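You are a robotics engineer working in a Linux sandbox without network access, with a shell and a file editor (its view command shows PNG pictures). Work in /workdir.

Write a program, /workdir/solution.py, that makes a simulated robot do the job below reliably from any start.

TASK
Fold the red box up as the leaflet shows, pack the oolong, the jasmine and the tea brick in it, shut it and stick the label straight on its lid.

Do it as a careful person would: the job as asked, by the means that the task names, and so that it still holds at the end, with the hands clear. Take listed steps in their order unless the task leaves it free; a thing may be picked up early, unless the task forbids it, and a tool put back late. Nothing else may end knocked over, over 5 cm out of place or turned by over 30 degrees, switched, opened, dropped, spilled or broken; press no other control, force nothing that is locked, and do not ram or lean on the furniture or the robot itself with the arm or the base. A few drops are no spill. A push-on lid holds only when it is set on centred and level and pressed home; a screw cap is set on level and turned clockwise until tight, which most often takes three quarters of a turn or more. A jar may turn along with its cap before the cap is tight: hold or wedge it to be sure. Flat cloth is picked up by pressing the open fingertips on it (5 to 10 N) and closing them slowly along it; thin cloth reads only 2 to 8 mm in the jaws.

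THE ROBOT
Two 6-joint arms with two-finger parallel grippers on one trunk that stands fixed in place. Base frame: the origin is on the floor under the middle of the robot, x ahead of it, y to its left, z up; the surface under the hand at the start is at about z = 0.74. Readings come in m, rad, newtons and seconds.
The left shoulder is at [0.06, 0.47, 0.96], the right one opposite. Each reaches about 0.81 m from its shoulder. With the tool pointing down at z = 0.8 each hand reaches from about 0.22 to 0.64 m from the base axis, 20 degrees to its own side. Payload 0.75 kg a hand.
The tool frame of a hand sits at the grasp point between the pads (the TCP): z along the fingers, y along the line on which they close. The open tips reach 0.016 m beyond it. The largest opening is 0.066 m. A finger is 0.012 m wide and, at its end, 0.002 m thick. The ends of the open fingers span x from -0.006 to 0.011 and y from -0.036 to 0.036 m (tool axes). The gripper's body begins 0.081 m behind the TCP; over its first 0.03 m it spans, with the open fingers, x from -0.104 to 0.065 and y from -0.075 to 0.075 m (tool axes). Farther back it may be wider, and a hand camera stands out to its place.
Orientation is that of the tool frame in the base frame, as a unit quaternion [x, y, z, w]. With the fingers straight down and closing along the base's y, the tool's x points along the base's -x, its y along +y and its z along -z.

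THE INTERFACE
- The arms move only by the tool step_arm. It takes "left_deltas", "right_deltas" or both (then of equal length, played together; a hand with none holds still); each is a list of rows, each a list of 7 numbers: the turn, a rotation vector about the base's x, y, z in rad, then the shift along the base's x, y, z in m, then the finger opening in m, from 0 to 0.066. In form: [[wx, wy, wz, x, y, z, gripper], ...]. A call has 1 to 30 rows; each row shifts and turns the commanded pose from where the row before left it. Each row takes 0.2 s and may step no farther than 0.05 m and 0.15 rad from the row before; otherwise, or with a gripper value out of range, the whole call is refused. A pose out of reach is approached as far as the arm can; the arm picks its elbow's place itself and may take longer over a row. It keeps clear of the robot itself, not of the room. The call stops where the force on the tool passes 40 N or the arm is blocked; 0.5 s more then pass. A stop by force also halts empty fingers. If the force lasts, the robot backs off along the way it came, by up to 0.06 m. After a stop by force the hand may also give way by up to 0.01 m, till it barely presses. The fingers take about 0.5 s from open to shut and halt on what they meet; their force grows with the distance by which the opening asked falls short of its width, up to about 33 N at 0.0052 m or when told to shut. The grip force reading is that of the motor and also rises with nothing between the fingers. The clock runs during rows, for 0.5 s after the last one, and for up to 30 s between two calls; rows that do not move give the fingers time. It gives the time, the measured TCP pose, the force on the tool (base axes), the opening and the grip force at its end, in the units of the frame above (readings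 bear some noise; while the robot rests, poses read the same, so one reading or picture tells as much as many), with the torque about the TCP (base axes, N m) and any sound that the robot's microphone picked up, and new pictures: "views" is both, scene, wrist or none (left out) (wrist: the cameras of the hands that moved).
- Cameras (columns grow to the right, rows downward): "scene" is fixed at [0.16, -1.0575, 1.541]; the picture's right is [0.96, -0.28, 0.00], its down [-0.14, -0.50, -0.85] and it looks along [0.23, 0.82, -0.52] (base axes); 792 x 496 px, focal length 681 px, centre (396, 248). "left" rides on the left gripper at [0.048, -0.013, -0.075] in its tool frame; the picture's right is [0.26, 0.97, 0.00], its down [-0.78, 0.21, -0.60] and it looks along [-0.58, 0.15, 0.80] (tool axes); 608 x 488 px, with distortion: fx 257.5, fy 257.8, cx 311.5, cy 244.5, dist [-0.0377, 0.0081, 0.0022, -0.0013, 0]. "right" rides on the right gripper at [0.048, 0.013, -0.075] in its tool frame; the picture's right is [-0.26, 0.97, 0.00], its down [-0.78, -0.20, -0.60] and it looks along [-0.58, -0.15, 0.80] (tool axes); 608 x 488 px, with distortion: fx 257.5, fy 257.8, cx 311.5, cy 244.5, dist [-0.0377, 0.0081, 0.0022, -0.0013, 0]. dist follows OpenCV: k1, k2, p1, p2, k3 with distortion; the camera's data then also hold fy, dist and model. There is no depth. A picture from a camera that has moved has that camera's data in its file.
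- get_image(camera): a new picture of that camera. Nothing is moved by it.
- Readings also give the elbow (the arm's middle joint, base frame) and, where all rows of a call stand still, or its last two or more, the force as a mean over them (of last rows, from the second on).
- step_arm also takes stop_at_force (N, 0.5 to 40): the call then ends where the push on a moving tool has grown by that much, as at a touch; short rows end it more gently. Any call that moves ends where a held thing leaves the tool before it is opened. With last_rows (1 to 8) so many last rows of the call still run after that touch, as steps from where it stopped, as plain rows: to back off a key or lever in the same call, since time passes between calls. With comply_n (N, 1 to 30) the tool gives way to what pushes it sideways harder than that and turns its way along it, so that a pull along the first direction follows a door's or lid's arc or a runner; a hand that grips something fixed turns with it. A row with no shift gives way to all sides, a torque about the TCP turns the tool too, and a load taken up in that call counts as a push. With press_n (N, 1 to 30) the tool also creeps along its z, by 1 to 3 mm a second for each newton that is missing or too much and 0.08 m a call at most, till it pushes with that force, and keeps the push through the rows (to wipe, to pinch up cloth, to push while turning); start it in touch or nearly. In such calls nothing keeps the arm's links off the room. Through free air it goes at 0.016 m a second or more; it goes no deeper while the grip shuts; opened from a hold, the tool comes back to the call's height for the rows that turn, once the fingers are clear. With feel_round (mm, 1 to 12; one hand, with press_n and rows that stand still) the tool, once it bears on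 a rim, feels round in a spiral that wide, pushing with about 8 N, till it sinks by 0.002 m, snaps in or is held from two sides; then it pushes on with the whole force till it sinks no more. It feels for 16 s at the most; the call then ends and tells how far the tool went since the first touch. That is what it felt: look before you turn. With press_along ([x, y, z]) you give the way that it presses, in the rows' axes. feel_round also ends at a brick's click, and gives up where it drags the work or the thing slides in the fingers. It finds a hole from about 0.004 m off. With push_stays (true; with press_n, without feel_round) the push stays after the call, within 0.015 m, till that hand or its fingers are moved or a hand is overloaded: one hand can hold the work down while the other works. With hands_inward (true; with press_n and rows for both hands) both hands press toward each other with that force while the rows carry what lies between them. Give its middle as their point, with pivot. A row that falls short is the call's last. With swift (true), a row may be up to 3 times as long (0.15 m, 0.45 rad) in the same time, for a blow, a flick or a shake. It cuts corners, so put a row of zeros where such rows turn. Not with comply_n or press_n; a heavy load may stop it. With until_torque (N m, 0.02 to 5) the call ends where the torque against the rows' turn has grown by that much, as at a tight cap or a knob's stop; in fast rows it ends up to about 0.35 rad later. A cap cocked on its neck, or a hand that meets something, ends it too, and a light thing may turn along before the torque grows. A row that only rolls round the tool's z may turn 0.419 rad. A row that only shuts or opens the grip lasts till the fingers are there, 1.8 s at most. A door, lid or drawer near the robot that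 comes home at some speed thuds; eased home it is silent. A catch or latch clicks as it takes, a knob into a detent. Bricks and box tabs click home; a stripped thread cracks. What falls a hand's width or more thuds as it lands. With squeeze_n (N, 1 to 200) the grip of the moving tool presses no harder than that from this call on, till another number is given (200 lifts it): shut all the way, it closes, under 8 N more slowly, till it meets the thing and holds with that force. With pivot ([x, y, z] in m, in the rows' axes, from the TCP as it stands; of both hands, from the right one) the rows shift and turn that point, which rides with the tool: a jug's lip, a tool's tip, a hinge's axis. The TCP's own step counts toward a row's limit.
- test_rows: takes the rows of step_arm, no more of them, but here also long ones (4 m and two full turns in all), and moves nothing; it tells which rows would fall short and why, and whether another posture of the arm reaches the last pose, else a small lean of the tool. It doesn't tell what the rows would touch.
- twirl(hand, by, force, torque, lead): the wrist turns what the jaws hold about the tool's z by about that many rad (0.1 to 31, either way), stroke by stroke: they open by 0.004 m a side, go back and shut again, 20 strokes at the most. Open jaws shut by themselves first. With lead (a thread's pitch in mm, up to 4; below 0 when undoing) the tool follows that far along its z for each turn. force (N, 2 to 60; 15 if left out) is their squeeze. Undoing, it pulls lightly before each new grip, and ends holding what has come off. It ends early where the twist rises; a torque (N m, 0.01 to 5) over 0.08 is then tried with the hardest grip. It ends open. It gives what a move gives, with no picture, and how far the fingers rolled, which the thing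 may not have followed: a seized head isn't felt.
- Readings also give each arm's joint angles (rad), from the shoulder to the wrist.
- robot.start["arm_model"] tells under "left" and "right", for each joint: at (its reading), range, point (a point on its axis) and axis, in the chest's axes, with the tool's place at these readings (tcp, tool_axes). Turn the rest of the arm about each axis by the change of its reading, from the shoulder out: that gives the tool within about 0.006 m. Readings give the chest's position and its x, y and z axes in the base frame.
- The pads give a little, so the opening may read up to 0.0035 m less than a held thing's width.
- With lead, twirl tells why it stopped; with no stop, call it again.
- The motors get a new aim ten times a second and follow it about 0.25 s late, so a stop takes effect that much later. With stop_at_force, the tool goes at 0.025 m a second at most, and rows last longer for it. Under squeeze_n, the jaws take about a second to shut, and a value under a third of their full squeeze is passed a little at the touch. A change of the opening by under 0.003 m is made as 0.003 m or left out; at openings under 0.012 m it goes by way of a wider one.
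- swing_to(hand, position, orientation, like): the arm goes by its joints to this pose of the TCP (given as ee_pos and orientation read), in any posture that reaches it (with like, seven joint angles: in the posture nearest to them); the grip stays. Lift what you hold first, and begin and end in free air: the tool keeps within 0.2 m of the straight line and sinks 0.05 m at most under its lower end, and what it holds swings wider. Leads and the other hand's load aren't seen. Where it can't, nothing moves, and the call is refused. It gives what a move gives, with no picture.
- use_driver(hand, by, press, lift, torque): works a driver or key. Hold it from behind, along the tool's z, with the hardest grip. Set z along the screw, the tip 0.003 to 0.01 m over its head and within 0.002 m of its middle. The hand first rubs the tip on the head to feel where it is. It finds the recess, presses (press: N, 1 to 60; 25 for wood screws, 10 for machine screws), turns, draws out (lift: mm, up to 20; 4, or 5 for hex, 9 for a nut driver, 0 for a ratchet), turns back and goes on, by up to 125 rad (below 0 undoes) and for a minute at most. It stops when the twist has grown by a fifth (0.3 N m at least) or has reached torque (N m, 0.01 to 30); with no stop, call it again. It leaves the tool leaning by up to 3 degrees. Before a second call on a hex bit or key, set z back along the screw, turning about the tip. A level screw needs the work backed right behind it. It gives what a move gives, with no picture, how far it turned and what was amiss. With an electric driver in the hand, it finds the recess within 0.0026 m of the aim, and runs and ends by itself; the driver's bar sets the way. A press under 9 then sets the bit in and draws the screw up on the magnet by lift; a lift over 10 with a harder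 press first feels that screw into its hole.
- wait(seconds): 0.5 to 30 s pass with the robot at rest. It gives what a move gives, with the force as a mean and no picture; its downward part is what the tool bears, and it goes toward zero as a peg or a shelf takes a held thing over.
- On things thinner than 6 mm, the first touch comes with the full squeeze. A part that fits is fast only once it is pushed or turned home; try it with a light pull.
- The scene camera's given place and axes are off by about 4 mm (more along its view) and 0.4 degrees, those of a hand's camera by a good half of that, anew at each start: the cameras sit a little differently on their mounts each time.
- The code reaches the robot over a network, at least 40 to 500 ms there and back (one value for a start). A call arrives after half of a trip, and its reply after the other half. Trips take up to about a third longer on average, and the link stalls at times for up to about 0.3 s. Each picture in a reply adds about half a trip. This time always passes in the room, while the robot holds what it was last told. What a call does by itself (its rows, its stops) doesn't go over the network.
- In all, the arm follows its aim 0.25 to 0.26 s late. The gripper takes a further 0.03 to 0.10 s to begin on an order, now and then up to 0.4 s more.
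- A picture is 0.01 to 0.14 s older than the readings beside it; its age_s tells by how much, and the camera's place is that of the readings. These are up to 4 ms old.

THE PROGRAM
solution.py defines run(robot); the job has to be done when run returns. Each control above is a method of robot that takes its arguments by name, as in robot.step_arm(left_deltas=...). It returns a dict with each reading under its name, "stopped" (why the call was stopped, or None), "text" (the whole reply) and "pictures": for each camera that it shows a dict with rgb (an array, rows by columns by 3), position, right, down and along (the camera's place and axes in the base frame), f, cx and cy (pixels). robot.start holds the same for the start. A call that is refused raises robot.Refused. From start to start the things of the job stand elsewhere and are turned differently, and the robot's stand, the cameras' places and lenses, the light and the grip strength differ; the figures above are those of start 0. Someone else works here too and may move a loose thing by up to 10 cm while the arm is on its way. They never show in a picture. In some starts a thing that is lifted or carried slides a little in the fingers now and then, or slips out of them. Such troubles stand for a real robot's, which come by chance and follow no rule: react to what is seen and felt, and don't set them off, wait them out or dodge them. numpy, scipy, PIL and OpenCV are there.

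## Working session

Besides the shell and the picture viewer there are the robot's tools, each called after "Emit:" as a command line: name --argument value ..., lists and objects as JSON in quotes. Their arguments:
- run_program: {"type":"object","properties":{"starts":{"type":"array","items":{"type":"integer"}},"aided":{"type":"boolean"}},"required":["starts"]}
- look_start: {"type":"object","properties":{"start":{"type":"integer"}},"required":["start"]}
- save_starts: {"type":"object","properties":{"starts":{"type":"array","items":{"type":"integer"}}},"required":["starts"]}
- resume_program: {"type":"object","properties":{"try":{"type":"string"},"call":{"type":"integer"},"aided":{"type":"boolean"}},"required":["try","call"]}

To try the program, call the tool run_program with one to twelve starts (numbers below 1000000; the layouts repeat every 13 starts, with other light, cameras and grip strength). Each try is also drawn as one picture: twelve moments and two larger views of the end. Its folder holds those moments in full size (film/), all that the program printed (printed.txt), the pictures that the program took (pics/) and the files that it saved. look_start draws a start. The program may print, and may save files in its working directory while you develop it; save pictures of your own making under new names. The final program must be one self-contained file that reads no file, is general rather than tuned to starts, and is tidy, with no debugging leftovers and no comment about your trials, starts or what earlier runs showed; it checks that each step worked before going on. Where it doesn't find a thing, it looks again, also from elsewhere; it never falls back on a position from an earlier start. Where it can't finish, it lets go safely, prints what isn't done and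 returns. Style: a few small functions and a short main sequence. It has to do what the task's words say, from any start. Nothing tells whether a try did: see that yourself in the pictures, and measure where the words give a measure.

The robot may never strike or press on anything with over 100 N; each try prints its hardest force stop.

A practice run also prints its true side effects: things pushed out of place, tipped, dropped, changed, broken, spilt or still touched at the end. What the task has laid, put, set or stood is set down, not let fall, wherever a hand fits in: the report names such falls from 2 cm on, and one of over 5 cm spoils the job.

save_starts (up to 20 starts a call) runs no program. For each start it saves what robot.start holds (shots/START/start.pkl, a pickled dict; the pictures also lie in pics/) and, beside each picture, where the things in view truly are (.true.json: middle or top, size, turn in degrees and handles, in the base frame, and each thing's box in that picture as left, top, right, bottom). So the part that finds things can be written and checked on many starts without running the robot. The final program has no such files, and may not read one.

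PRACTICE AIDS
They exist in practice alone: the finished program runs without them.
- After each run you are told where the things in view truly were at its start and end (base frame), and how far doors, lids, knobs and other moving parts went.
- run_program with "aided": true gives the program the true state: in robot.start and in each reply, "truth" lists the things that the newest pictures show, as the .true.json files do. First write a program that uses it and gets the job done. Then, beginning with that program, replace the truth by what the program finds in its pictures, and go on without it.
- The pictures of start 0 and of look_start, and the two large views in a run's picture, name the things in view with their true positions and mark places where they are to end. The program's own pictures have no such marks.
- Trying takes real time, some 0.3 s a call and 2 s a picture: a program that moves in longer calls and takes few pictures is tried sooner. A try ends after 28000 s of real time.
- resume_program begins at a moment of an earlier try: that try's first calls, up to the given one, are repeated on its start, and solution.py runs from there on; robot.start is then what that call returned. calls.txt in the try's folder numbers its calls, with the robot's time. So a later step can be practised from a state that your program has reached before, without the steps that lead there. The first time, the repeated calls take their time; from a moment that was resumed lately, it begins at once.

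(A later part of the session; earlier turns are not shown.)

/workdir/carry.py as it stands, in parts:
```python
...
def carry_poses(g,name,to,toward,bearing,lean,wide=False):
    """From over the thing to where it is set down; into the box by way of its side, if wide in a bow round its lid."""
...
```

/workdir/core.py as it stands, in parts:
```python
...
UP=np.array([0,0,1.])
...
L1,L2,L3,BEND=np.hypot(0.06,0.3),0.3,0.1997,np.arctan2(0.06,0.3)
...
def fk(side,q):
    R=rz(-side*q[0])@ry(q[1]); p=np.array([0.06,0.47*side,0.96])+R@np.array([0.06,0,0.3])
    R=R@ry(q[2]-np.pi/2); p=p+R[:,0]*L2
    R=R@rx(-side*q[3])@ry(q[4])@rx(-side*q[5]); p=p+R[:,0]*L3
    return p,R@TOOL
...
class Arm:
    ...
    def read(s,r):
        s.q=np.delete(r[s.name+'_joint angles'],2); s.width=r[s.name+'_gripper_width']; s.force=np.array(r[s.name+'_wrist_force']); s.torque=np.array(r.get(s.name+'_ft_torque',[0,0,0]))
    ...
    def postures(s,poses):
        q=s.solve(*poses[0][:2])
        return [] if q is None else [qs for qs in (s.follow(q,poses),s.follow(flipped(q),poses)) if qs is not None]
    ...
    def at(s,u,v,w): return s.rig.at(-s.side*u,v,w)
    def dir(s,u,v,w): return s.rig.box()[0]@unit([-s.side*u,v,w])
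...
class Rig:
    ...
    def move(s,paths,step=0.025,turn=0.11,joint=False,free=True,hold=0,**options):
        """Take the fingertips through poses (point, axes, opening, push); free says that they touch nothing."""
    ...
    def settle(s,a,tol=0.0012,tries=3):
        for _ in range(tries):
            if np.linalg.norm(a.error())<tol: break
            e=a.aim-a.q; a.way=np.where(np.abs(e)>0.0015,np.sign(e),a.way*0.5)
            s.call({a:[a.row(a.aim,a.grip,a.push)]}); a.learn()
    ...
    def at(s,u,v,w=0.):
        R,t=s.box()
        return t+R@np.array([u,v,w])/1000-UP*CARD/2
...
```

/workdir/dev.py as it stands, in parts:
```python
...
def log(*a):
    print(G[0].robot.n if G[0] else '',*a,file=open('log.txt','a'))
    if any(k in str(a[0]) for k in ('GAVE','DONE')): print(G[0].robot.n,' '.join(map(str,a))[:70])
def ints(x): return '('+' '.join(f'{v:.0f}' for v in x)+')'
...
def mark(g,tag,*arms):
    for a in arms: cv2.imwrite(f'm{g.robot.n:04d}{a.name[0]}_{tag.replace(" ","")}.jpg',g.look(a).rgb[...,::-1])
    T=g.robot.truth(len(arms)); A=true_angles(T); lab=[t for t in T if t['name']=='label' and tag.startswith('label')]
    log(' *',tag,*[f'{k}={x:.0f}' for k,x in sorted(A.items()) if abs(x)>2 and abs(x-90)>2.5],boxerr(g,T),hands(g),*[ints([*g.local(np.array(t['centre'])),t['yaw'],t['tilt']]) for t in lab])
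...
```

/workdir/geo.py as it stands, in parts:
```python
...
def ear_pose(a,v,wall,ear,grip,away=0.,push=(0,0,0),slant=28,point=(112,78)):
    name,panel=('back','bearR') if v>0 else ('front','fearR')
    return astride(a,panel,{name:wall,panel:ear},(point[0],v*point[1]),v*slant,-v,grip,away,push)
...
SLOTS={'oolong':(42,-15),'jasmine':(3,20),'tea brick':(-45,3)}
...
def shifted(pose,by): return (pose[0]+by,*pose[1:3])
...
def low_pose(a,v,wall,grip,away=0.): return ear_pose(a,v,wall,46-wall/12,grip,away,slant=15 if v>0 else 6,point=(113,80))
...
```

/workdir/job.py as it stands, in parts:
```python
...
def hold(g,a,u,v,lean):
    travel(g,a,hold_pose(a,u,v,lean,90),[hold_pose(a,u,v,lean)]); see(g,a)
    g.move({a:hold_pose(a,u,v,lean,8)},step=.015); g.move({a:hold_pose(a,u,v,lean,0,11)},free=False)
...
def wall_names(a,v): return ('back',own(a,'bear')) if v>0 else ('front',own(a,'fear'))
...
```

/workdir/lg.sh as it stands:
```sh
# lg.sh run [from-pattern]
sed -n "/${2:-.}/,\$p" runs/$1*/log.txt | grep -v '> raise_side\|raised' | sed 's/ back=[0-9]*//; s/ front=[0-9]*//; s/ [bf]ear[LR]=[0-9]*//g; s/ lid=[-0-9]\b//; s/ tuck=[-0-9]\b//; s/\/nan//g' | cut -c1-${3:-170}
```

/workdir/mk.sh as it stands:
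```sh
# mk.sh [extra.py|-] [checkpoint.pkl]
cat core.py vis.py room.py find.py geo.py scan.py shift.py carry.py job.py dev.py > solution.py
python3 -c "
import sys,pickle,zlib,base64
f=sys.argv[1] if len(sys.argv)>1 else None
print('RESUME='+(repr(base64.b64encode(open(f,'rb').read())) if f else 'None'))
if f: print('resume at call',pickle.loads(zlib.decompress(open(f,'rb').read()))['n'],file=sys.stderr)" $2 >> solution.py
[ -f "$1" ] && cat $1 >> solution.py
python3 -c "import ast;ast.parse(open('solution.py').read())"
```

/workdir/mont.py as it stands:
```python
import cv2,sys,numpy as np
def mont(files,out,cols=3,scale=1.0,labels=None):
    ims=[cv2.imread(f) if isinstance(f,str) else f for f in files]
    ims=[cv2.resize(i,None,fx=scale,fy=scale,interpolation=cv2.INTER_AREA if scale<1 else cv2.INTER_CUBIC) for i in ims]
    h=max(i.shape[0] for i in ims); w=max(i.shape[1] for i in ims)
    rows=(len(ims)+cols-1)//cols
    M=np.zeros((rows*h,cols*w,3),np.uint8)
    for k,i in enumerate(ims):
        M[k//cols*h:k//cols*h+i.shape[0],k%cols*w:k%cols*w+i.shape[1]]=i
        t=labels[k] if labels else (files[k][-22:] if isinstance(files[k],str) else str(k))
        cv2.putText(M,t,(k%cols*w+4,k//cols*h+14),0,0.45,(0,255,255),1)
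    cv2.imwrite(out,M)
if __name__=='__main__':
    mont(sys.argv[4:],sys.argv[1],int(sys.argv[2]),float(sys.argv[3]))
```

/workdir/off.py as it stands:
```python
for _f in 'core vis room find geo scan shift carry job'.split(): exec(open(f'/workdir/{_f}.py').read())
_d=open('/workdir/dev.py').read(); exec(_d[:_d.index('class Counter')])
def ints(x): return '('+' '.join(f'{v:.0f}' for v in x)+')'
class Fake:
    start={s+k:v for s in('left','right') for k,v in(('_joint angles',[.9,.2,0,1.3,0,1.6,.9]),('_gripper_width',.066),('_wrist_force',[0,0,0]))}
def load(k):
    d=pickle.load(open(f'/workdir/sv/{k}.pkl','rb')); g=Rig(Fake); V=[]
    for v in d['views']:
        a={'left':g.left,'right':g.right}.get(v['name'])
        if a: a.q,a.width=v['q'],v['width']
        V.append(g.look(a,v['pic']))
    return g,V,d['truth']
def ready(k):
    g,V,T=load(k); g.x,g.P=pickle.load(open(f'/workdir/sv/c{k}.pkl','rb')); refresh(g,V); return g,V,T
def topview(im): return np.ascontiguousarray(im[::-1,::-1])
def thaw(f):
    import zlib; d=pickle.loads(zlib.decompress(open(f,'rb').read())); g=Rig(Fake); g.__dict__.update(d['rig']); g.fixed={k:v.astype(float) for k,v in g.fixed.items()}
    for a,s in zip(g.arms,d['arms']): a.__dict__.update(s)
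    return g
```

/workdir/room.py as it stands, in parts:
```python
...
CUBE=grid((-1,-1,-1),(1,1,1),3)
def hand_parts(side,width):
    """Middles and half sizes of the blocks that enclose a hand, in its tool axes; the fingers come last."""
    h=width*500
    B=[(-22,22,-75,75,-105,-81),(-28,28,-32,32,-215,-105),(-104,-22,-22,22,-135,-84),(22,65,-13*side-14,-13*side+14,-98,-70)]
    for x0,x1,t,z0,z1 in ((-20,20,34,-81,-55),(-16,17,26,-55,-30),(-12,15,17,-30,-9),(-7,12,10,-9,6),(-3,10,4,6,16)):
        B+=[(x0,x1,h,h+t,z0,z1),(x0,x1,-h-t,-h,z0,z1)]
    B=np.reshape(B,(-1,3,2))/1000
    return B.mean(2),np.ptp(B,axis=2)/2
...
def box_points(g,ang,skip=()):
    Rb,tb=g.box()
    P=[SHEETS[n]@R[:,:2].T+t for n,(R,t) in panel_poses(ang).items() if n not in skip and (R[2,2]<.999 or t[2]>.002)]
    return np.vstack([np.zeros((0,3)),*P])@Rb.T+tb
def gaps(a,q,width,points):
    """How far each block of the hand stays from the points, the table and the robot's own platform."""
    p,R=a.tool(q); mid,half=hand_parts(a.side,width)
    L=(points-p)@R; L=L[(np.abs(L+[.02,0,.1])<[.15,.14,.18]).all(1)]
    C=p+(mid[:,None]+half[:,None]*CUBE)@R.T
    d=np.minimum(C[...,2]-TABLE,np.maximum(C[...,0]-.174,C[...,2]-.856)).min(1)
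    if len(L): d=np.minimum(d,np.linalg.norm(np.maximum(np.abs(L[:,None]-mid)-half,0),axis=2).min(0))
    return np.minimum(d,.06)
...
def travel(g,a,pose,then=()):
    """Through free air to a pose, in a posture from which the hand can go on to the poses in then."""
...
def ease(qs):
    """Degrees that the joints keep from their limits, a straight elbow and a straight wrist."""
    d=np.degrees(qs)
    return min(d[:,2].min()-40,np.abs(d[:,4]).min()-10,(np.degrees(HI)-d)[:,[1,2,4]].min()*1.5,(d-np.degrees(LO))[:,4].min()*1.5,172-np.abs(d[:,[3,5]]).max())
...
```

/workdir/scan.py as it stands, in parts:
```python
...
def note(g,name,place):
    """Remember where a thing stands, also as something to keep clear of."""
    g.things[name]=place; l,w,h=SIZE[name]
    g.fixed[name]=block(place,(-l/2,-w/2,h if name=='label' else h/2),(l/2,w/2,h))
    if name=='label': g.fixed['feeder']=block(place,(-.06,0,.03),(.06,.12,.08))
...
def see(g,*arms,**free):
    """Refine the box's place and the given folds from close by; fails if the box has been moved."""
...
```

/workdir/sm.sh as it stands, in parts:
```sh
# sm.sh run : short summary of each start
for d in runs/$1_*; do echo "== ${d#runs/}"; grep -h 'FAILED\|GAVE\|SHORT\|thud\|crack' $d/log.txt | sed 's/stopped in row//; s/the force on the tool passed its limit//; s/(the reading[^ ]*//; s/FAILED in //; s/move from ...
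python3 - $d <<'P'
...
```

```bash
cd /workdir && cat > t.py <<'E'
exec(open('/workdir/off.py').read())
for k in (39,43,47):
    g=thaw(f'runs/097_start{k}/ck_6.pkl'); a=g.left
    note(g,'oolong',g.at(*SLOTS['oolong']))
    print(k,g.x[36:]*[1000,1000,57.3],{n:round(v) for n,v in g.ang.items() if n in('front','back','lid','tuck','wingL','wingR')})
    name='jasmine'; to=g.at(*SLOTS[name]); points=np.vstack([box_points(g,g.ang),*(p for n,p in g.fixed.items() if n!=name)])
    b=g.x[38]-np.pi/2
    for lean in (14,20,24,28,32):
        poses=carry_poses(g,name,to,np.radians(240),b,lean)
        qs=max(a.postures(poses),key=ease); d=np.array([gaps(a,q,.046,points) for q in qs])*1000; d0=np.array([gaps(a,q,.046,np.zeros((0,3))) for q in qs])*1000
        print(lean,round(ease(qs)),d.min(0).round(),d0.min(0)[:4].round(),d[:,2].argmin(),len(qs))
E
python3 t.py; grep -h SHORT runs/09[5-7]_*/log.txt | cut -c1-330 | sed 's/hand out of reach, approached as far as the arm can//' | awk '{$1="";print}' | sort | uniq | head -20
```

```text
39 [364.8  27.1 -90.3] {'front': 90, 'back': 90, 'lid': 0}
14 21 [36. 36. 30.  0. 31. 31. 28. 28.  8. 25.  0. 24.  6. 20.] [60. 60. 30. 60.] 17 30
20 19 [45. 48. 23.  2. 38. 38. 24. 33.  6. 27.  0. 25.  6. 20.] [60. 60. 23. 60.] 17 30
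24 18 [50. 56. 14.  8. 35. 35. 22. 35.  5. 29.  0. 25.  6. 19.] [60. 60. 14. 60.] 15 30
28 20 [45. 60.  3. 15. 30. 30. 19. 32.  4. 30.  0. 26.  6. 19.] [60. 60.  3. 60.] 16 30
32 21 [40. 59. -9. 22. 25. 25. 17. 28.  3. 31.  0. 25.  6. 19.] [60. 60. -9. 60.] 16 30
43 [369.8  35.5 -93.8] {'front': 90, 'back': 90, 'lid': 0}
14 20 [ 7. 36. 34.  0. 21. 31. 28. 28.  8. 25.  0. 24.  6. 20.] [60. 60. 41. 60.] 8 30
20 18 [ 7. 48. 25.  2. 23. 38. 24. 33.  6. 27.  0. 25.  6. 20.] [60. 60. 25. 60.] 16 30
24 16 [ 7. 47. 14.  8. 25. 35. 22. 35.  5. 29.  0. 25.  5. 19.] [60. 60. 14. 60.] 16 30
28 16 [ 7. 45.  7. 15. 25. 30. 19. 32.  4. 30.  0. 26.  5. 19.] [60. 60.  7. 60.] 16 30
32 17 [ 7. 42.  2. 22. 25. 25. 16. 28.  3. 31.  0. 25.  5. 19.] [60. 60.  2. 60.] 16 30
47 [367.3  30.9 -94.5] {'front': 90, 'back': 90, 'lid': 0}
14 13 [36. 36. 34.  0. 31. 31. 28. 28.  8. 25.  0. 24.  6. 20.] [55. 60. 34. 60.] 11 29
20 16 [45. 48. 25.  2. 38. 38. 24. 33.  6. 27.  0. 25.  5. 20.] [49. 60. 25. 60.] 8 29
24 18 [45. 56. 14.  8. 35. 35. 22. 35.  5. 29.  0. 25.  5. 19.] [46. 60. 14. 60.] 14 29
28 18 [43. 60.  3. 15. 30. 30. 19. 32.  4. 30.  0. 26.  5. 19.] [43. 60.  3. 60.] 11 29
32 18 [39. 59. -5. 22. 25. 25. 16. 28.  3. 32.  0. 25.  5. 19.] [39. 60. -5. 60.] 12 29
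 SHORT left : row 1 (row 1: the arm would meet the robot's body; short by 0.003 m and 0.0 rad) (38 24 0 137 -65 -34 -72) (59 48 0 77 1 36 0)
 SHORT left : row 1 (row 1: the arm would meet the robot's body; short by 0.003 m and 0.0 rad) (38 25 0 137 -64 -34 -72) (59 47 0 77 1 36 -1)
 SHORT left : row 1 (row 1: the arm would meet the robot's body; short by 0.003 m and 0.0 rad) (39 26 0 135 -65 -33 -72) (58 47 0 78 2 35 -2)
 SHORT left : row 1 (row 1: the arm would meet the robot's body; short by 0.003 m and 0.0 rad) (39 26 0 136 -63 -33 -72) (58 47 0 78 2 35 -2)
 SHORT left : row 1 (row 1: the arm would meet the robot's body; short by 0.003 m and 0.0 rad) (39 26 0 136 -64 -33 -72) (58 47 0 78 2 36 -1)
 SHORT left : row 1 (row 1: the arm would meet the robot's body; short by 0.004 m and 0.0 rad) (38 26 0 136 -64 -34 -72) (59 47 0 77 2 36 -1)
 SHORT left : row 1 (row 1: the arm would meet the robot's body; short by 0.004 m and 0.0 rad) (39 26 0 135 -65 -33 -72) (58 47 0 78 2 35 -2)
 SHORT left : row 1 (row 1: the arm would meet the robot's body; short by 0.004 m and 0.0 rad) (39 26 0 136 -63 -33 -72) (58 47 0 78 2 35 -2)
 SHORT left : row 1 (row 1: the arm would meet the robot's body; short by 0.006 m and 0.052 rad) (39 26 0 136 -64 -34 -72) (59 47 0 77 2 36 -1)
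 SHORT left : row 1 (row 1: the arm would meet the robot's body; short by 0.007 m and 0.035 rad) (38 25 0 137 -65 -34 -72) (59 48 0 77 1 36 0)
 SHORT left : row 1 (row 1: the arm would meet the robot's body; short by 0.007 m and 0.035 rad) (39 26 0 136 -63 -33 -72) (58 47 0 78 2 35 -2)
 SHORT left : row 1 (row 1: the arm would meet the robot's body; short by 0.007 m and 0.052 rad) (38 25 0 137 -64 -34 -72) (59 47 0 77 1 36 -1)
 SHORT left : row 1 (row 1: the arm would meet the robot's body; short by 0.007 m and 0.052 rad) (38 25 0 137 -65 -34 -72) (59 48 0 77 1 36 0)
 SHORT left : row 1 (row 1: the arm would meet the robot's body; short by 0.007 m and 0.052 rad) (39 26 0 135 -65 -33 -72) (58 47 0 78 2 35 -2)
 SHORT left : row 1 (row 1: the arm would meet the robot's body; short by 0.007 m and 0.052 rad) (39 26 0 136 -64 -33 -72) (58 47 0 78 2 36 -1)
 SHORT left : row 1 (row 1: the arm would meet the robot's body; short by 0.009 m and 0.0 rad) (39 25 0 137 -64 -34 -72) (59 47 0 77 1 36 -1)
 SHORT left : row 1 (row 1: the arm would meet the robot's body; short by 0.01 m and 0.017 rad) (38 26 0 136 -61 -34 -74) (57 48 0 75 4 39 -10)
 SHORT left : row 1 (row 1: the arm would meet the robot's body; short by 0.01 m and 0.017 rad) (39 26 0 136 -65 -34 -72) (59 47 0 77 2 36 -1)
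 SHORT left : row 1 (row 1: the arm would meet the robot's body; short by 0.011 m and 0.017 rad) (39 26 0 136 -63 -34 -73) (58 47 0 78 2 35 -2)
 SHORT left : row 1 (row 1: the arm would meet the robot's body; short by 0.011 m and 0.017 rad) (39 26 0 136 -64 -33 -72) (58 47 0 78 2 36 -1)
```

```bash
cd /workdir && cat > t.py <<'E'
exec(open('/workdir/off.py').read())
g=thaw('runs/097_start42/ck_3.pkl'); a=g.left; print(g.x[36:]*[1000,1000,57.3],g.goal*[1000,1000,57.3])
q=np.radians([38,25,137,-65,-34,-72]); p,R=fk(1,q); mid,half=hand_parts(1,.044); C=p+(mid[:,None]+half[:,None]*CUBE)@R.T
print((C[2]*1000).round()); print((p-R[:,2]*L3)*1000)
for box in ((.368,.032,-94),(.37,.012,-94),(.355,.03,-94),(.368,.032,-100),(.368,.032,-88),(.385,.05,-94)):
    g.x[36:]=box[0],box[1],np.radians(box[2]); out=[]
    for slant in (6,2,-2,-6):
        def lp(w): return ear_pose(a,-1,w,46-w/12,.044,slant=slant,point=(113,80))
        poses=[shifted(lp(0),a.dir(1,0,0)*.035+UP*.04),shifted(lp(0),a.dir(1,0,0)*.026)]+[lp(w) for w in (0,15,30,54)]
        ps=a.postures(poses)
        if not ps: out.append(f'{slant}:none'); continue
        qs=max(ps,key=ease); d=np.array([gaps(a,q,.044,np.zeros((0,3))) for q in qs])*1000
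        out.append(f'{slant}: e{ease(qs):.0f} q4 {np.degrees(np.abs(qs[:,4]).min()):.0f} g{d[:,:4].min(0).round()}')
    print(box,*out)
E
python3 t.py; sh lg.sh 097_start42 'STEP 3' 200 | grep -v SHORT | head -20
```

```text
[367.7  20.  -93. ] [363.7  29.  -94.3]
[[177. 270. 853.]
 [180. 234. 816.]
 [176. 238. 883.]
 [179. 202. 847.]
 [259. 272. 858.]
 [262. 236. 822.]
 [258. 240. 889.]
 [261. 205. 852.]]
[275.8 301.4 921.2]
(0.368, 0.032, -94) 6: e24 q4 34 g[32. 58.  7. 15.] 2: e25 q4 35 g[26. 50. 14.  8.] -2: e27 q4 37 g[20. 43. 22.  2.] -6: e24 q4 40 g[14. 35. 30. -5.]
(0.37, 0.012, -94) 6: e22 q4 32 g[32. 58.  9. 15.] 2: e24 q4 34 g[26. 50. 16.  8.] -2: e26 q4 36 g[20. 43. 24.  2.] -6: e22 q4 39 g[14. 35. 32. -5.]
(0.355, 0.03, -94) 6: e24 q4 34 g[32. 58. -6. 15.] 2: e25 q4 35 g[26. 50.  1.  8.] -2: e27 q4 37 g[20. 43.  9.  2.] -6: e25 q4 40 g[14. 35. 17. -5.]
(0.368, 0.032, -100) 6: e26 q4 36 g[32. 58. 26. 15.] 2: e28 q4 38 g[26. 50. 33.  8.] -2: e23 q4 41 g[20. 43. 41.  2.] -6: e19 q4 44 g[14. 35. 49. -5.]
(0.368, 0.032, -88) 6: e21 q4 31 g[ 32.  48. -13.  15.] 2: e23 q4 33 g[26. 50. -7.  8.] -2: e24 q4 34 g[20. 43.  2.  2.] -6: e27 q4 37 g[14. 35.  9. -5.]
(0.385, 0.05, -94) 6: e25 q4 35 g[32. 58. 22. 15.] 2: e27 q4 37 g[26. 50. 31.  8.] -2: e27 q4 39 g[20. 43. 39.  2.] -6: e22 q4 42 g[14. 35. 47. -5.]
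174 STEP 3 raising the long walls
174  > lift_wall -1
188 FAILED in move from lift_wall : a hand falls short of its aim l(-131 -78 29)e(0 0 0)w43.8 r(-1 -13 5)e(4 -3 -0)w4.2
188  > back_off left
190  > back_off right
198   fit 0.89/25 box(366 21 -93) err(1 -1 0)
198  > lift_wall -1
198  > lever_up fear 12
214  * levered innerL=21 innerR=24 box(366 22 -93) err(1 -3 0) l(-104 -72 17)e(-1 -4 -4)w45.8
221   fit 0.89/38 box(369 17 -93) err(1 -1 0)
228   see 0.94 l/38 box(368 17 -93) err(3 -0 0)
230   see 0.94 l/38 box(368 17 -93) err(3 0 1)
235 FAILED in move from lift_wall : a hand falls short of its aim l(-132 -79 27)e(0 0 0)w44.0 r(-1 -12 6)e(3 -1 1)w4.6
235  > back_off left
237  > back_off right
245   fit 0.90/37 box(367 18 -93) err(1 -1 0)
245  > lift_wall -1
245  > lever_up fear 12
261  * levered innerL=21 innerR=24 box(367 19 -93) err(-0 -2 -0) l(-102 -75 17)e(0 -7 -4)w46.2
268   fit 0.88/38 box(370 16 -93) err(1 -1 -0)
```

```bash
cd /workdir && for k in 40 41 44 45; do echo == $k; sh lg.sh 097_start$k 'STEP 3' 260 | grep -B4 -A1 -m1 STOPPED; done; sed -n 185,192p runs/097_start44/calls.txt | cut -c1-300; ls runs/097_start44 | head -80 | tr '\n' ' '
```

```text
== 40
148 STEP 3 raising the long walls
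148  > lift_wall -1
159 STOPPED stopped in row 4 (left hand): the force on the tool passed its limit at 52 N (the readings are from after the 
159 FAILED in move from lift_wall : stopped in row 4 (left hand): the force on the tool passed its limit at 52 N (the readings l(-120 -77 19)e(0 0 0)w44.1 r(-3 -10 8)e(0 0 0)w4.9
== 41
149 STEP 3 raising the long walls
149  > lift_wall -1
160 STOPPED stopped in row 4 (left hand): the force on the tool passed its limit at 40 N (the readings are from after the 
160 FAILED in move from lift_wall : stopped in row 4 (left hand): the force on the tool passed its limit at 40 N (the readings l(-119 -77 19)e(0 0 0)w43.5 r(-6 -8 7)e(0 0 0)w4.8
== 44
223 STEP 3 raising the long walls
223  > lift_wall -1
232   see 0.96 l/25 box(380 26 -95) err(-4 -3 -1)
234 STOPPED stopped in row 4 (left hand): the force on the tool passed its limit at 40 N (the readings are from after the 
234 FAILED in move from lift_wall : stopped in row 4 (left hand): the force on the tool passed its limit at 40 N (the readings l(-123 -77 19)e(0 0 0)w43.9 r(-5 -10 6)e(0 0 0)w5.0
== 45
188 STEP 3 raising the long walls
188  > lift_wall -1
200 STOPPED stopped in row 4 (left hand): the force on the tool passed its limit at 49 N (the readings are from after the 
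200 FAILED in move from lift_wall : stopped in row 4 (left hand): the force on the tool passed its limit at 49 N (the readings l(-123 -76 18)e(0 0 0)w44.5 r(-3 -12 7)e(0 0 0)w3.4
185 332.1 s get_image
186 332.6 s get_image
187 336.2 s step_arm
188 336.5 s get_image
189 338.1 s step_arm
190 338.4 s get_image
191 340.2 s step_arm
192 341.8 s step_arm
calls.txt ck_0.pkl ck_1.pkl ck_2.pkl ck_3.pkl ck_4.pkl ck_5.pkl ck_6.pkl ck_7.pkl ck_8.pkl ck_9.pkl ck_end.pkl film film.png log.txt m0177l_levered.jpg m0178r_levered.jpg m0196l_levered.jpg m0214l_levered.jpg m0255l_levered.jpg m0277r_lifted.jpg m0301r_lifted.jpg m0326r_over.jpg m0350r_over.jpg m0383l_bearL.jpg m0400l_fearL.jpg m0431r_bearR.jpg m0470r_fearR.jpg m0494r_raised.jpg m0505r_fork.jpg m0515l_bent.jpg m0517l_poke.jpg m0519l_poke.jpg m0521l_poke.jpg m0523l_poke.jpg m0525l_poke.jpg m0527l_poke.jpg m0529l_down.jpg m0531l_down.jpg m0533l_down.jpg m0535l_down.jpg m0537l_down.jpg m0539l_eased.jpg m0541l_poke.jpg m0543l_down.jpg m0545l_down.jpg m0547l_back.jpg m0549l_home.jpg m0593l_raised.jpg m0605l_fork.jpg m0615r_bent.jpg m0617r_poke.jpg m0619r_poke.jpg m0621r_poke.jpg m0623r_poke.jpg m0625r_poke.jpg m0627r_poke.jpg m0629r_down.jpg m0631r_down.jpg m0633r_down.jpg m0635r_down.jpg m0637r_back.jpg m0639r_home.jpg m0750l_wingL.jpg m0764l_tuck.jpg m0785r_wingR.jpg m0808l_72.jpg m0826r_entry.jpg m0828r_in.jpg m0831r_pressed.jpg m0844r_labelshut.jpg m0853l_labelover.jpg m0857l_labelover.jpg m0863l_labelover.jpg m0866l_labellaid.jpg m0873r_labelfree.jpg o0075.jpg o0079.jpg o0087.jpg o0091.jpg 
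```

```bash
cd /workdir && cat > e.py <<'E'
@trial
def run(g,a,b):
    v=-1; name,ear=wall_names(a,v); top=54
    hold(g,b,-5,10*v,(-25,20,0))
    def beside(out,up): return shifted(low_pose(a,v,0,.044),a.dir(1,0,0)*out+UP*up)
    travel(g,a,beside(.035,.04),[low_pose(a,v,w,0) for w in (0,30,top)]); see(g,a,**{ear:4}); LOUD[0]=1
    g.move({a:beside(.028,.012)},step=.012); see(g,a,**{ear:4})
    g.move({a:beside(.026,.002)},step=.008); g.settle(a); mark(g,'a',a)
    try: g.move({a:beside(.002,.001)},free=False,step=.008)
    except Failed as e: log(g.robot.last['text'][:1500])
    mark(g,'b',a,b); log(ints(np.degrees(a.q)))
    g.move({a:beside(.026,.004)},step=.008); g.settle(a)
    for k in (22,18,14,10,6,2):
        g.move({a:beside(k/1000,.001)},free=False,step=.008); log(a.torque,ints(np.degrees(a.q)))
    mark(g,'c',a,b)
E
sh mk.sh e.py runs/097_start44/ck_3.pkl
```

```text
resume at call 223
```

Emit:
resume_program --try "runs/097_start44" --call 223 --aided true

```text
start 44: the program ran to its end; ended at 435 s after 29 calls; force stops 1, the hardest at 40 N; side effects: gift box is still touched; picture: runs/098_start44/film.png
truly, at the start (base frame, m): red box middle [0.554, -0.016, 0.741], turned 90.0 degrees; oolong middle [0.499, 0.287, 0.758], turned -98.0 degrees; red box inside top [0.55, -0.016, 0.743], turned 90.0 degrees; jasmine middle [0.47, 0.379, 0.758], turned -46.0 degrees; tea brick middle [0.354, 0.27, 0.751], turned 40.0 degrees; label middle [0.411, -0.364, 0.815], turned -83.0 degrees; red box right inner wall middle [0.555, 0.16, 0.741], turned to 0.0 degrees (shut 90.0, open 0.0); red box right lid wing middle [0.401, 0.085, 0.741], turned to 0.0 degrees (shut 90.0, open 0.0); red box right back ear middle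 [0.479, 0.096, 0.741], turned to 0.0 degrees (shut 90.0, open 0.0); red box right wall top middle [0.555, 0.132, 0.741], turned to -0.0 degrees (shut 90.0, open 0.0); red box tuck flap middle [0.33, -0.015, 0.741], turned to -0.0 degrees (shut 90.0, open 0.0); red box right outer wall middle [0.555, 0.103, 0.741], turned to -0.0 degrees (shut 90.0, open 0.0); red box left lid wing middle [0.401, -0.116, 0.741], turned to 0.0 degrees (shut 90.0, open 0.0); red box lid middle [0.402, -0.016, 0.741], turned to -0.0 degrees (shut 90.0, open 0.0); red box left back ear middle [0.478, -0.128, 0.741], turned to 0.0 degrees (shut 90.0, open 0.0); red box back wall middle [0.477, -0.016, 0.741], turned to -0.0 degrees (shut 90.0, open 0.0)
truly, at the end (base frame, m): red box middle [0.38, 0.026, 0.741], turned -95.0 degrees; oolong middle [0.462, 0.528, 0.758], turned -98.0 degrees; red box inside top [0.384, 0.026, 0.743], turned -95.0 degrees; jasmine middle [0.511, 0.426, 0.758], turned -46.0 degrees; tea brick middle [0.354, 0.467, 0.751], turned 30.0 degrees; label middle [0.411, -0.364, 0.815], turned -83.0 degrees; red box left front ear middle [0.315, 0.143, 0.751], turned to 24.7 degrees (shut 90.0, open 0.0); red box front wall middle [0.303, 0.033, 0.742], turned to 0.0 degrees (shut 90.0, open 0.0); red box left outer wall middle [0.391, 0.145, 0.742], turned to 0.1 degrees (shut 90.0, open 0.0); red box left wall top middle [0.394, 0.173, 0.742], turned to 0.6 degrees (shut 90.0, open 0.0); red box back wall middle [0.457, 0.019, 0.741], turned to -0.0 degrees (shut 90.0, open 0.0); red box left inner wall middle [0.396, 0.2, 0.75], turned to 19.7 degrees (shut 90.0, open 0.0); red box right outer wall middle [0.369, -0.092, 0.742], turned to 0.0 degrees (shut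 90.0, open 0.0); red box right front ear middle [0.294, -0.078, 0.742], turned to 0.4 degrees (shut 90.0, open 0.0); red box left back ear middle [0.466, 0.129, 0.75], turned to 23.6 degrees (shut 90.0, open 0.0); red box right back ear middle [0.445, -0.093, 0.742], turned to 0.2 degrees (shut 90.0, open 0.0)
truly, parts that move: red box right inner wall turns from 90 (shut) to 0 (open) degrees: 0 at the start, 0 to 41.8 on the way, 21.1 at the end; red box right lid wing turns from 90 (shut) to 0 (open) degrees: 0 at the start, 0 to 0.9 on the way, 0.8 at the end; red box right back ear turns from 90 (shut) to 0 (open) degrees: 0 at the start, -0.1 to 1.1 on the way, 0.2 at the end; red box right wall top turns from 90 (shut) to 0 (open) degrees: -0 at the start, -0 to 5.8 on the way, 0.6 at the end; red box tuck flap turns from 90 (shut) to 0 (open) degrees: -0 at the start, -0 to 0.8 on the way, 0.8 at the end; red box right outer wall turns from 90 (shut) to 0 (open) degrees: -0 at the start, -0.3 to 0.2 on the way, 0 at the end; red box left lid wing turns from 90 (shut) to 0 (open) degrees: 0 at the start, 0 to 0.7 on the way, 0.6 at the end; red box lid turns from 90 (shut) to 0 (open) degrees: -0 at the start, -0 to 0.1 on the way, 0 at the end
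249 DONE
```

```bash
cd /workdir && cat runs/098_start44/log.txt | cut -c1-1500; ls runs/098_start44/*.jpg; python3 mont.py v/a.png 2 1 runs/098_start44/m*_b.jpg
```

```text
231      l F(-2 -4 5) g0.1 l(-132 -80 31)e(2 0 2)w43.9 r(-3 -12 5)e(4 -3 0)w5.0
233      l F(-3 -5 5) g0.0 l(-132 -80 20)e(0 0 0)w43.9 r(-4 -12 5)e(4 -3 0)w5.0
234  * a bearL=24 fearL=25 innerL=20 box(380 26 -95) err(-4 -2 -1) l(-132 -80 20)e(0 0 0)w43.9 r(-4 -12 5)e(4 -3 0)w5.0
235 STOPPED stopped in row 4 (left hand): the force on the tool passed its limit at 40 N (the readings are from after the 
235 FAILED in move from run : stopped in row 4 (left hand): the force on the tool passed its limit at 40 N (the readings l(-116 -76 20)e(0 0 0)w43.9 r(-4 -12 5)e(0 0 0)w5.0
235 t: 420.9
left_ee_pos: [0.3226, 0.1602, 0.7729]
left_orientation: [0.923, -0.002, 0.051, 0.381]
left_wrist_force: [2.5, -2.5, 0.3]
left_ft_torque: [0.26, -0.04, 0.03]
left_gripper_width: 0.0439
left_finger_force: 0.0
left_joint angles: [0.607, 0.494, 0.0, 2.3, -1.192, -0.6, -1.246]
left_elbow: [0.2203, 0.3589, 1.1959]
right_ee_pos: [0.3641, 0.0317, 0.7621]
right_orientation: [-0.506, 0.843, 0.088, 0.158]
right_wrist_force: [-0.8, -1.2, 3.3]
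right_ft_torque: [-0.07, 0.01, 0.03]
right_gripper_width: 0.005
right_finger_force: 0.1
right_joint angles: [1.023, 0.852, 0.0, 1.299, 0.014, 0.632, -0.07]
right_elbow: [0.1979, -0.2441, 1.1129]
left joints allow a turn about the tool's z of: [1.745, -4.189]
chest position: [-0.0001, -0.0002, 0.96]
chest axes: [[1.0, 0.0, 0.0002], [0.0, 1.0, 0.0001], [-0.0002, -0.0001, 1.0]]
stops so far: 1, the hardest at 40 N
stopped in row 4 (left hand): the force on the tool passed its limit at 40 N (the readings are from after the stop); the commanded pose is now the measured one
237  * b bearL=24 fearL=25 innerL=20 box(380 26 -95) err(-4 -2 -1) l(-116 -76 20)e(0 0 0)w43.9 r(-4 -12 5)e(0 0 0)w5.0
237 (35 28 132 -68 -34 -71)
238      l F(4 6 -7) g0.1 l(-135 -83 21)e(-3 -3 -1)w43.9 r(-5 -11 6)e(-1 0 1)w5.0
242      l F(-11 -7 14) g0.1 l(-133 -80 19)e(-5 -0 0)w43.6 r(-4 -12 6)e(-0 0 1)w5.0
242 [ 0.1  0.1 -0.1] (32 28 134 -70 -36 -72)
243      l F(-9 -5 4) g0.0 l(-132 -79 19)e(-8 1 0)w43.6 r(-4 -12 6)e(-0 0 1)w5.0
243 [-0.2  0.  -0.2] (32 28 134 -70 -35 -71)
244      l F(-14 -7 14) g0.0 l(-128 -78 19)e(-8 2 0)w43.6 r(-4 -12 6)e(-0 0 1)w4.7
244 [ 0.2  0.1 -0.1] (33 28 133 -69 -35 -71)
245      l F(-17 -7 20) g0.1 l(-124 -77 19)e(-8 3 0)w43.6 r(-5 -12 6)e(-1 -0 1)w4.7
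245 [ 0.5  0.1 -0.2] (34 28 133 -69 -34 -71)
246      l F(-15 -5 16) g0.1 l(-120 -77 19)e(-8 3 1)w43.6 r(-5 -12 6)e(-1 -0 1)w4.7
246 [ 0.2  0.1 -0.2] (34 28 132 -68 -34 -70)
247      l F(-14 -7 17) g0.0 l(-116 -77 19)e(-8 3 0)w43.9 r(-5 -12 6)e(-1 -0 1)w4.7
247 [ 0.6 -0.1  0.1] (35 28 132 -68 -34 -70)
249  * c bearL=24 fearL=25 innerL=20 box(380 26 -95) err(-4 -2 -1) l(-116 -77 19)e(-8 3 0)w43.9 r(-5 -12 6)e(-1 -0 1)w4.7
249 DONE
252 END back=-0 bearL=24 bearR=0 fearL=25 fearR=0 front=0 innerL=20 outerL=0 outerR=0 topL=1 box(380 26 -95) err(-4 -2 -1)
252 END oolon(-507 38 18 -3 0) jasmi(-410 96 18 49 0) tea b(-437 -64 11 125 0) label(386 65 75 12 0)
runs/098_start44/m0233l_a.jpg
runs/098_start44/m0235l_b.jpg
runs/098_start44/m0236r_b.jpg
runs/098_start44/m0247l_c.jpg
runs/098_start44/m0248r_c.jpg
runs/098_start44/zl.jpg
runs/098_start44/zr.jpg
runs/098_start44/zs.jpg
```

View /workdir/v/a.png

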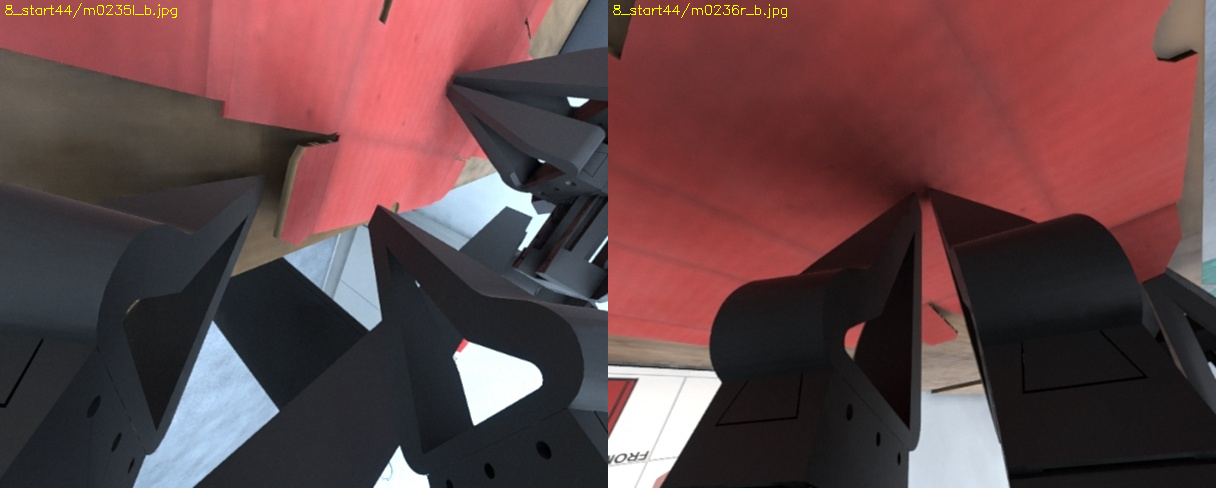

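```bash
cd /workdir && sh lg.sh 097_start41 'STEP 7' 230 | head -24; echo; grep -h 'wingL\b.*\* wingL\|\* wing[LR]\|\* tuck' runs/09[5-7]_*/log.txt | sed 's/.*\* //; s/ \(back\|front\|[bf]ear.\|top.\|inner.\|outer.\)=[0-9]*//g; s/err([^)]*)//' | grep '^wingL' | cut -c1-170
```

```text
712 STEP 7 folding the flaps of the lid
712  > push_flaps
733  * wingL innerR=87 topL=94 topR=93 wingL=73 box(374 11 -87) err(5 12 -4) tilt3 l(-79 52 120)e(-22 24 5)w0.0 r(78 59 87)e(10 8 -1)w2.4
748  * tuck innerR=87 tuck=150 wingL=42 box(376 25 -93) err(3 -2 2) tilt2 l(-30 42 135)e(-5 14 9)w0.0 r(69 52 85)e(1 0 -2)w2.0
751   see 0.90 l tuck=81/89 box(376 25 -93) err(4 -1 1)
769  * wingR innerR=87 tuck=77 wingL=42 wingR=146 box(376 23 -93) err(4 1 1) r(57 29 116)e(0 1 0)w0.0
778   fit 0.78 tuck=77/772 box(376 22 -93) err(5 -1 1)
778  > push_flaps
780   see 0.78 r box(376 22 -93) err(5 3 0)
783 FAILED in pinch : the card is not between the fingers r(67 53 88)e(-1 -0 0)w0.0
783  > back_off left
785  > back_off right
791   fit 0.78 tuck=76/771 box(377 43 -89) err(5 -1 1)
791  > push_flaps
793   see 0.83 r box(377 43 -89) err(5 4 -0)
796 FAILED in pinch : the card is not between the fingers r(68 52 86)e(-0 0 -1)w0.0
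796  > back_off left
798  > back_off right
804   fit 0.79 tuck=74/771/0 box(379 64 -85) err(5 -1 1)
804  > push_flaps
811 FAILED in pinch : the card is not between the fingers r(69 54 90)e(1 2 2)w0.0
811  > back_off left
813  > back_off right
819   fit 0.80 tuck=74/770/0 box(380 83 -81) err(5 -1 1)

wingL wingL=145 box(366 59 -95)  tilt2 l(-54 29 119)e(3 2 3)w0.0 r(67 53 88)e(-1 1 -0)w1.9
wingL lid=4 wingL=73 box(374 11 -87)  tilt3 l(-79 52 120)e(-22 24 5)w0.0 r(78 59 87)e(10 8 -1)w2.4
wingL wingL=144 box(372 27 -95)  l(-57 28 116)e(-0 0 0)w0.0 r(69 51 88)e(1 -0 0)w1.8
wingL wingL=144 box(394 46 -94)  l(-55 26 116)e(2 -2 0)w0.0 r(68 52 89)e(0 0 1)w1.9
wingL wingL=150 box(365 38 -96)  l(-55 29 120)e(2 2 5)w0.0 r(68 53 88)e(0 2 0)w1.8
wingL wingL=151 box(374 35 -93)  l(-55 28 118)e(2 0 2)w0.0 r(67 51 89)e(-1 -0 1)w1.9
```

```bash
cd /workdir && for k in 40 43 45; do grep -B3 -A2 'no way' runs/097_start$k/log.txt | cut -c1-260 | head -7; echo; done; for k in 44 49; do grep -B3 -A0 'from push_round' runs/097_start$k/log.txt | cut -c1-260; done
```

```text
424  > fork_side right
432  * fork innerR=99 topR=11 box(362 69 -95) err(9 -6 -0) l(-68 48 87)e(-5 -4 -1)w1.9 r(86 -5 46)e(-0 2 7)w45.6
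434  > latch_side right
436 FAILED in travel : it found no way there; nothing moved r(84 -8 46)e(-3 -1 6)w44.8
436  > back_off left
438  > back_off right

238 FAILED in pinch : the card is not between the fingers l(-118 -61 30)e(-4 0 -4)w4.5 r(6 -8 6)e(3 -4 1)w2.7
238  > back_off left
240  > back_off right
244 FAILED in travel : it found no way there; nothing moved r(11 -14 104)e(-3 1 -0)w22.5
244  > back_off left
246  > back_off right

597  * down innerL=85 innerR=86 topL=95 box(390 45 -92) err(-0 -6 -1) l(-92 -7 34)e(-3 -1 -2)w48.0 r(-81 -22 11)e(1 -4 -7)w4.6
599  * back innerL=85 innerR=86 topL=95 box(389 45 -92) err(1 -6 -1) l(-92 -7 34)e(-3 -2 -2)w47.9 r(-54 -20 12)e(1 -2 -6)w5.3
601  * home innerL=85 innerR=86 topL=95 box(389 45 -92) err(1 -6 -1) l(-93 -8 34)e(-4 -2 -2)w48.8 r(-54 -19 13)e(2 -1 -6)w5.3
607 FAILED in travel : it found no way there; nothing moved 
607  > back_off left
609  > back_off right

432  * bearR back=77 bearR=146 fearR=-9 box(371 34 -95) err(1 2 1) l(-54 -55 38)e(-1 1 0)w2.2 r(70 29 18)e(2 1 -2)w0.0
436   see 0.95 r fearR=-0/-9 front=93/90 box(371 34 -95) err(1 2 1)
437 STOPPED stopped in row 5 (right hand): the force on the tool passed its limit at 46 N (the readings are from after the
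437 FAILED in move from push_round : stopped in row 5 (right hand): the force on the tool passed its limit at 46 N (the reading l(-63 -48 38)e(0 0 0)w2.2 r(121 -61 40)e(0 0 0)w0.0
338  * bearR back=75 bearL=86 bearR=153 fearL=96 fearR=-9 box(366 39 -95) err(6 -3 2) l(-54 -54 36)e(-1 -0 -2)w2.3 r(64 27 24)e(-6 1 4)w0.0
344   see 0.94 r fearR=1/-9 front=92/90 box(366 39 -94) err(4 -2 -1)
345 STOPPED stopped in row 5 (right hand): the force on the tool passed its limit at 41 N (the readings are from after the
345 FAILED in move from push_round : stopped in row 5 (right hand): the force on the tool passed its limit at 41 N (the reading l(-62 -47 36)e(0 0 0)w2.4 r(121 -59 42)e(0 0 0)w0.0
```

```bash
cd /workdir && grep -A6 'STEP 7' runs/097_start41/log.txt | cut -c1-250;  sh lg.sh 097_start41 'STEP 6' 200 | grep -B4 'STEP 7'; ls runs/097_start41/m07*; python3 mont.py v/a.png 2 .9 runs/097_start41/m*_wingL.jpg runs/097_start44/m*_wingL.jpg
```

```text
712 STEP 7 folding the flaps of the lid
712  > push_flaps
733  * wingL innerR=87 lid=4 topL=94 topR=93 wingL=73 box(374 11 -87) err(5 12 -4) tilt3 l(-79 52 120)e(-22 24 5)w0.0 r(78 59 87)e(10 8 -1)w2.4
748  * tuck innerR=87 tuck=150 wingL=42 box(376 25 -93) err(3 -2 2) tilt2 l(-30 42 135)e(-5 14 9)w0.0 r(69 52 85)e(1 0 -2)w2.0
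751   see 0.90 l tuck=81/89 box(376 25 -93) err(4 -1 1)
769  * wingR innerR=87 tuck=77 wingL=42 wingR=146 box(376 23 -93) err(4 1 1) r(57 29 116)e(0 1 0)w0.0
778   fit 0.78 tuck=77/77 lid=-2/nan box(376 22 -93) err(5 -1 1)
703   look tea brick None (379 69 -180) (3 -1 754 -1 0)
703  > seek left tea brick
708   look tea brick 2 (381 70 -183) (5 -0 754 -1 0)
712   fit 0.86 box(372 26 -92) err(6 -2 2)
712 STEP 7 folding the flaps of the lid
runs/097_start41/m0732l_wingL.jpg
runs/097_start41/m0747l_tuck.jpg
runs/097_start41/m0768r_wingR.jpg
```

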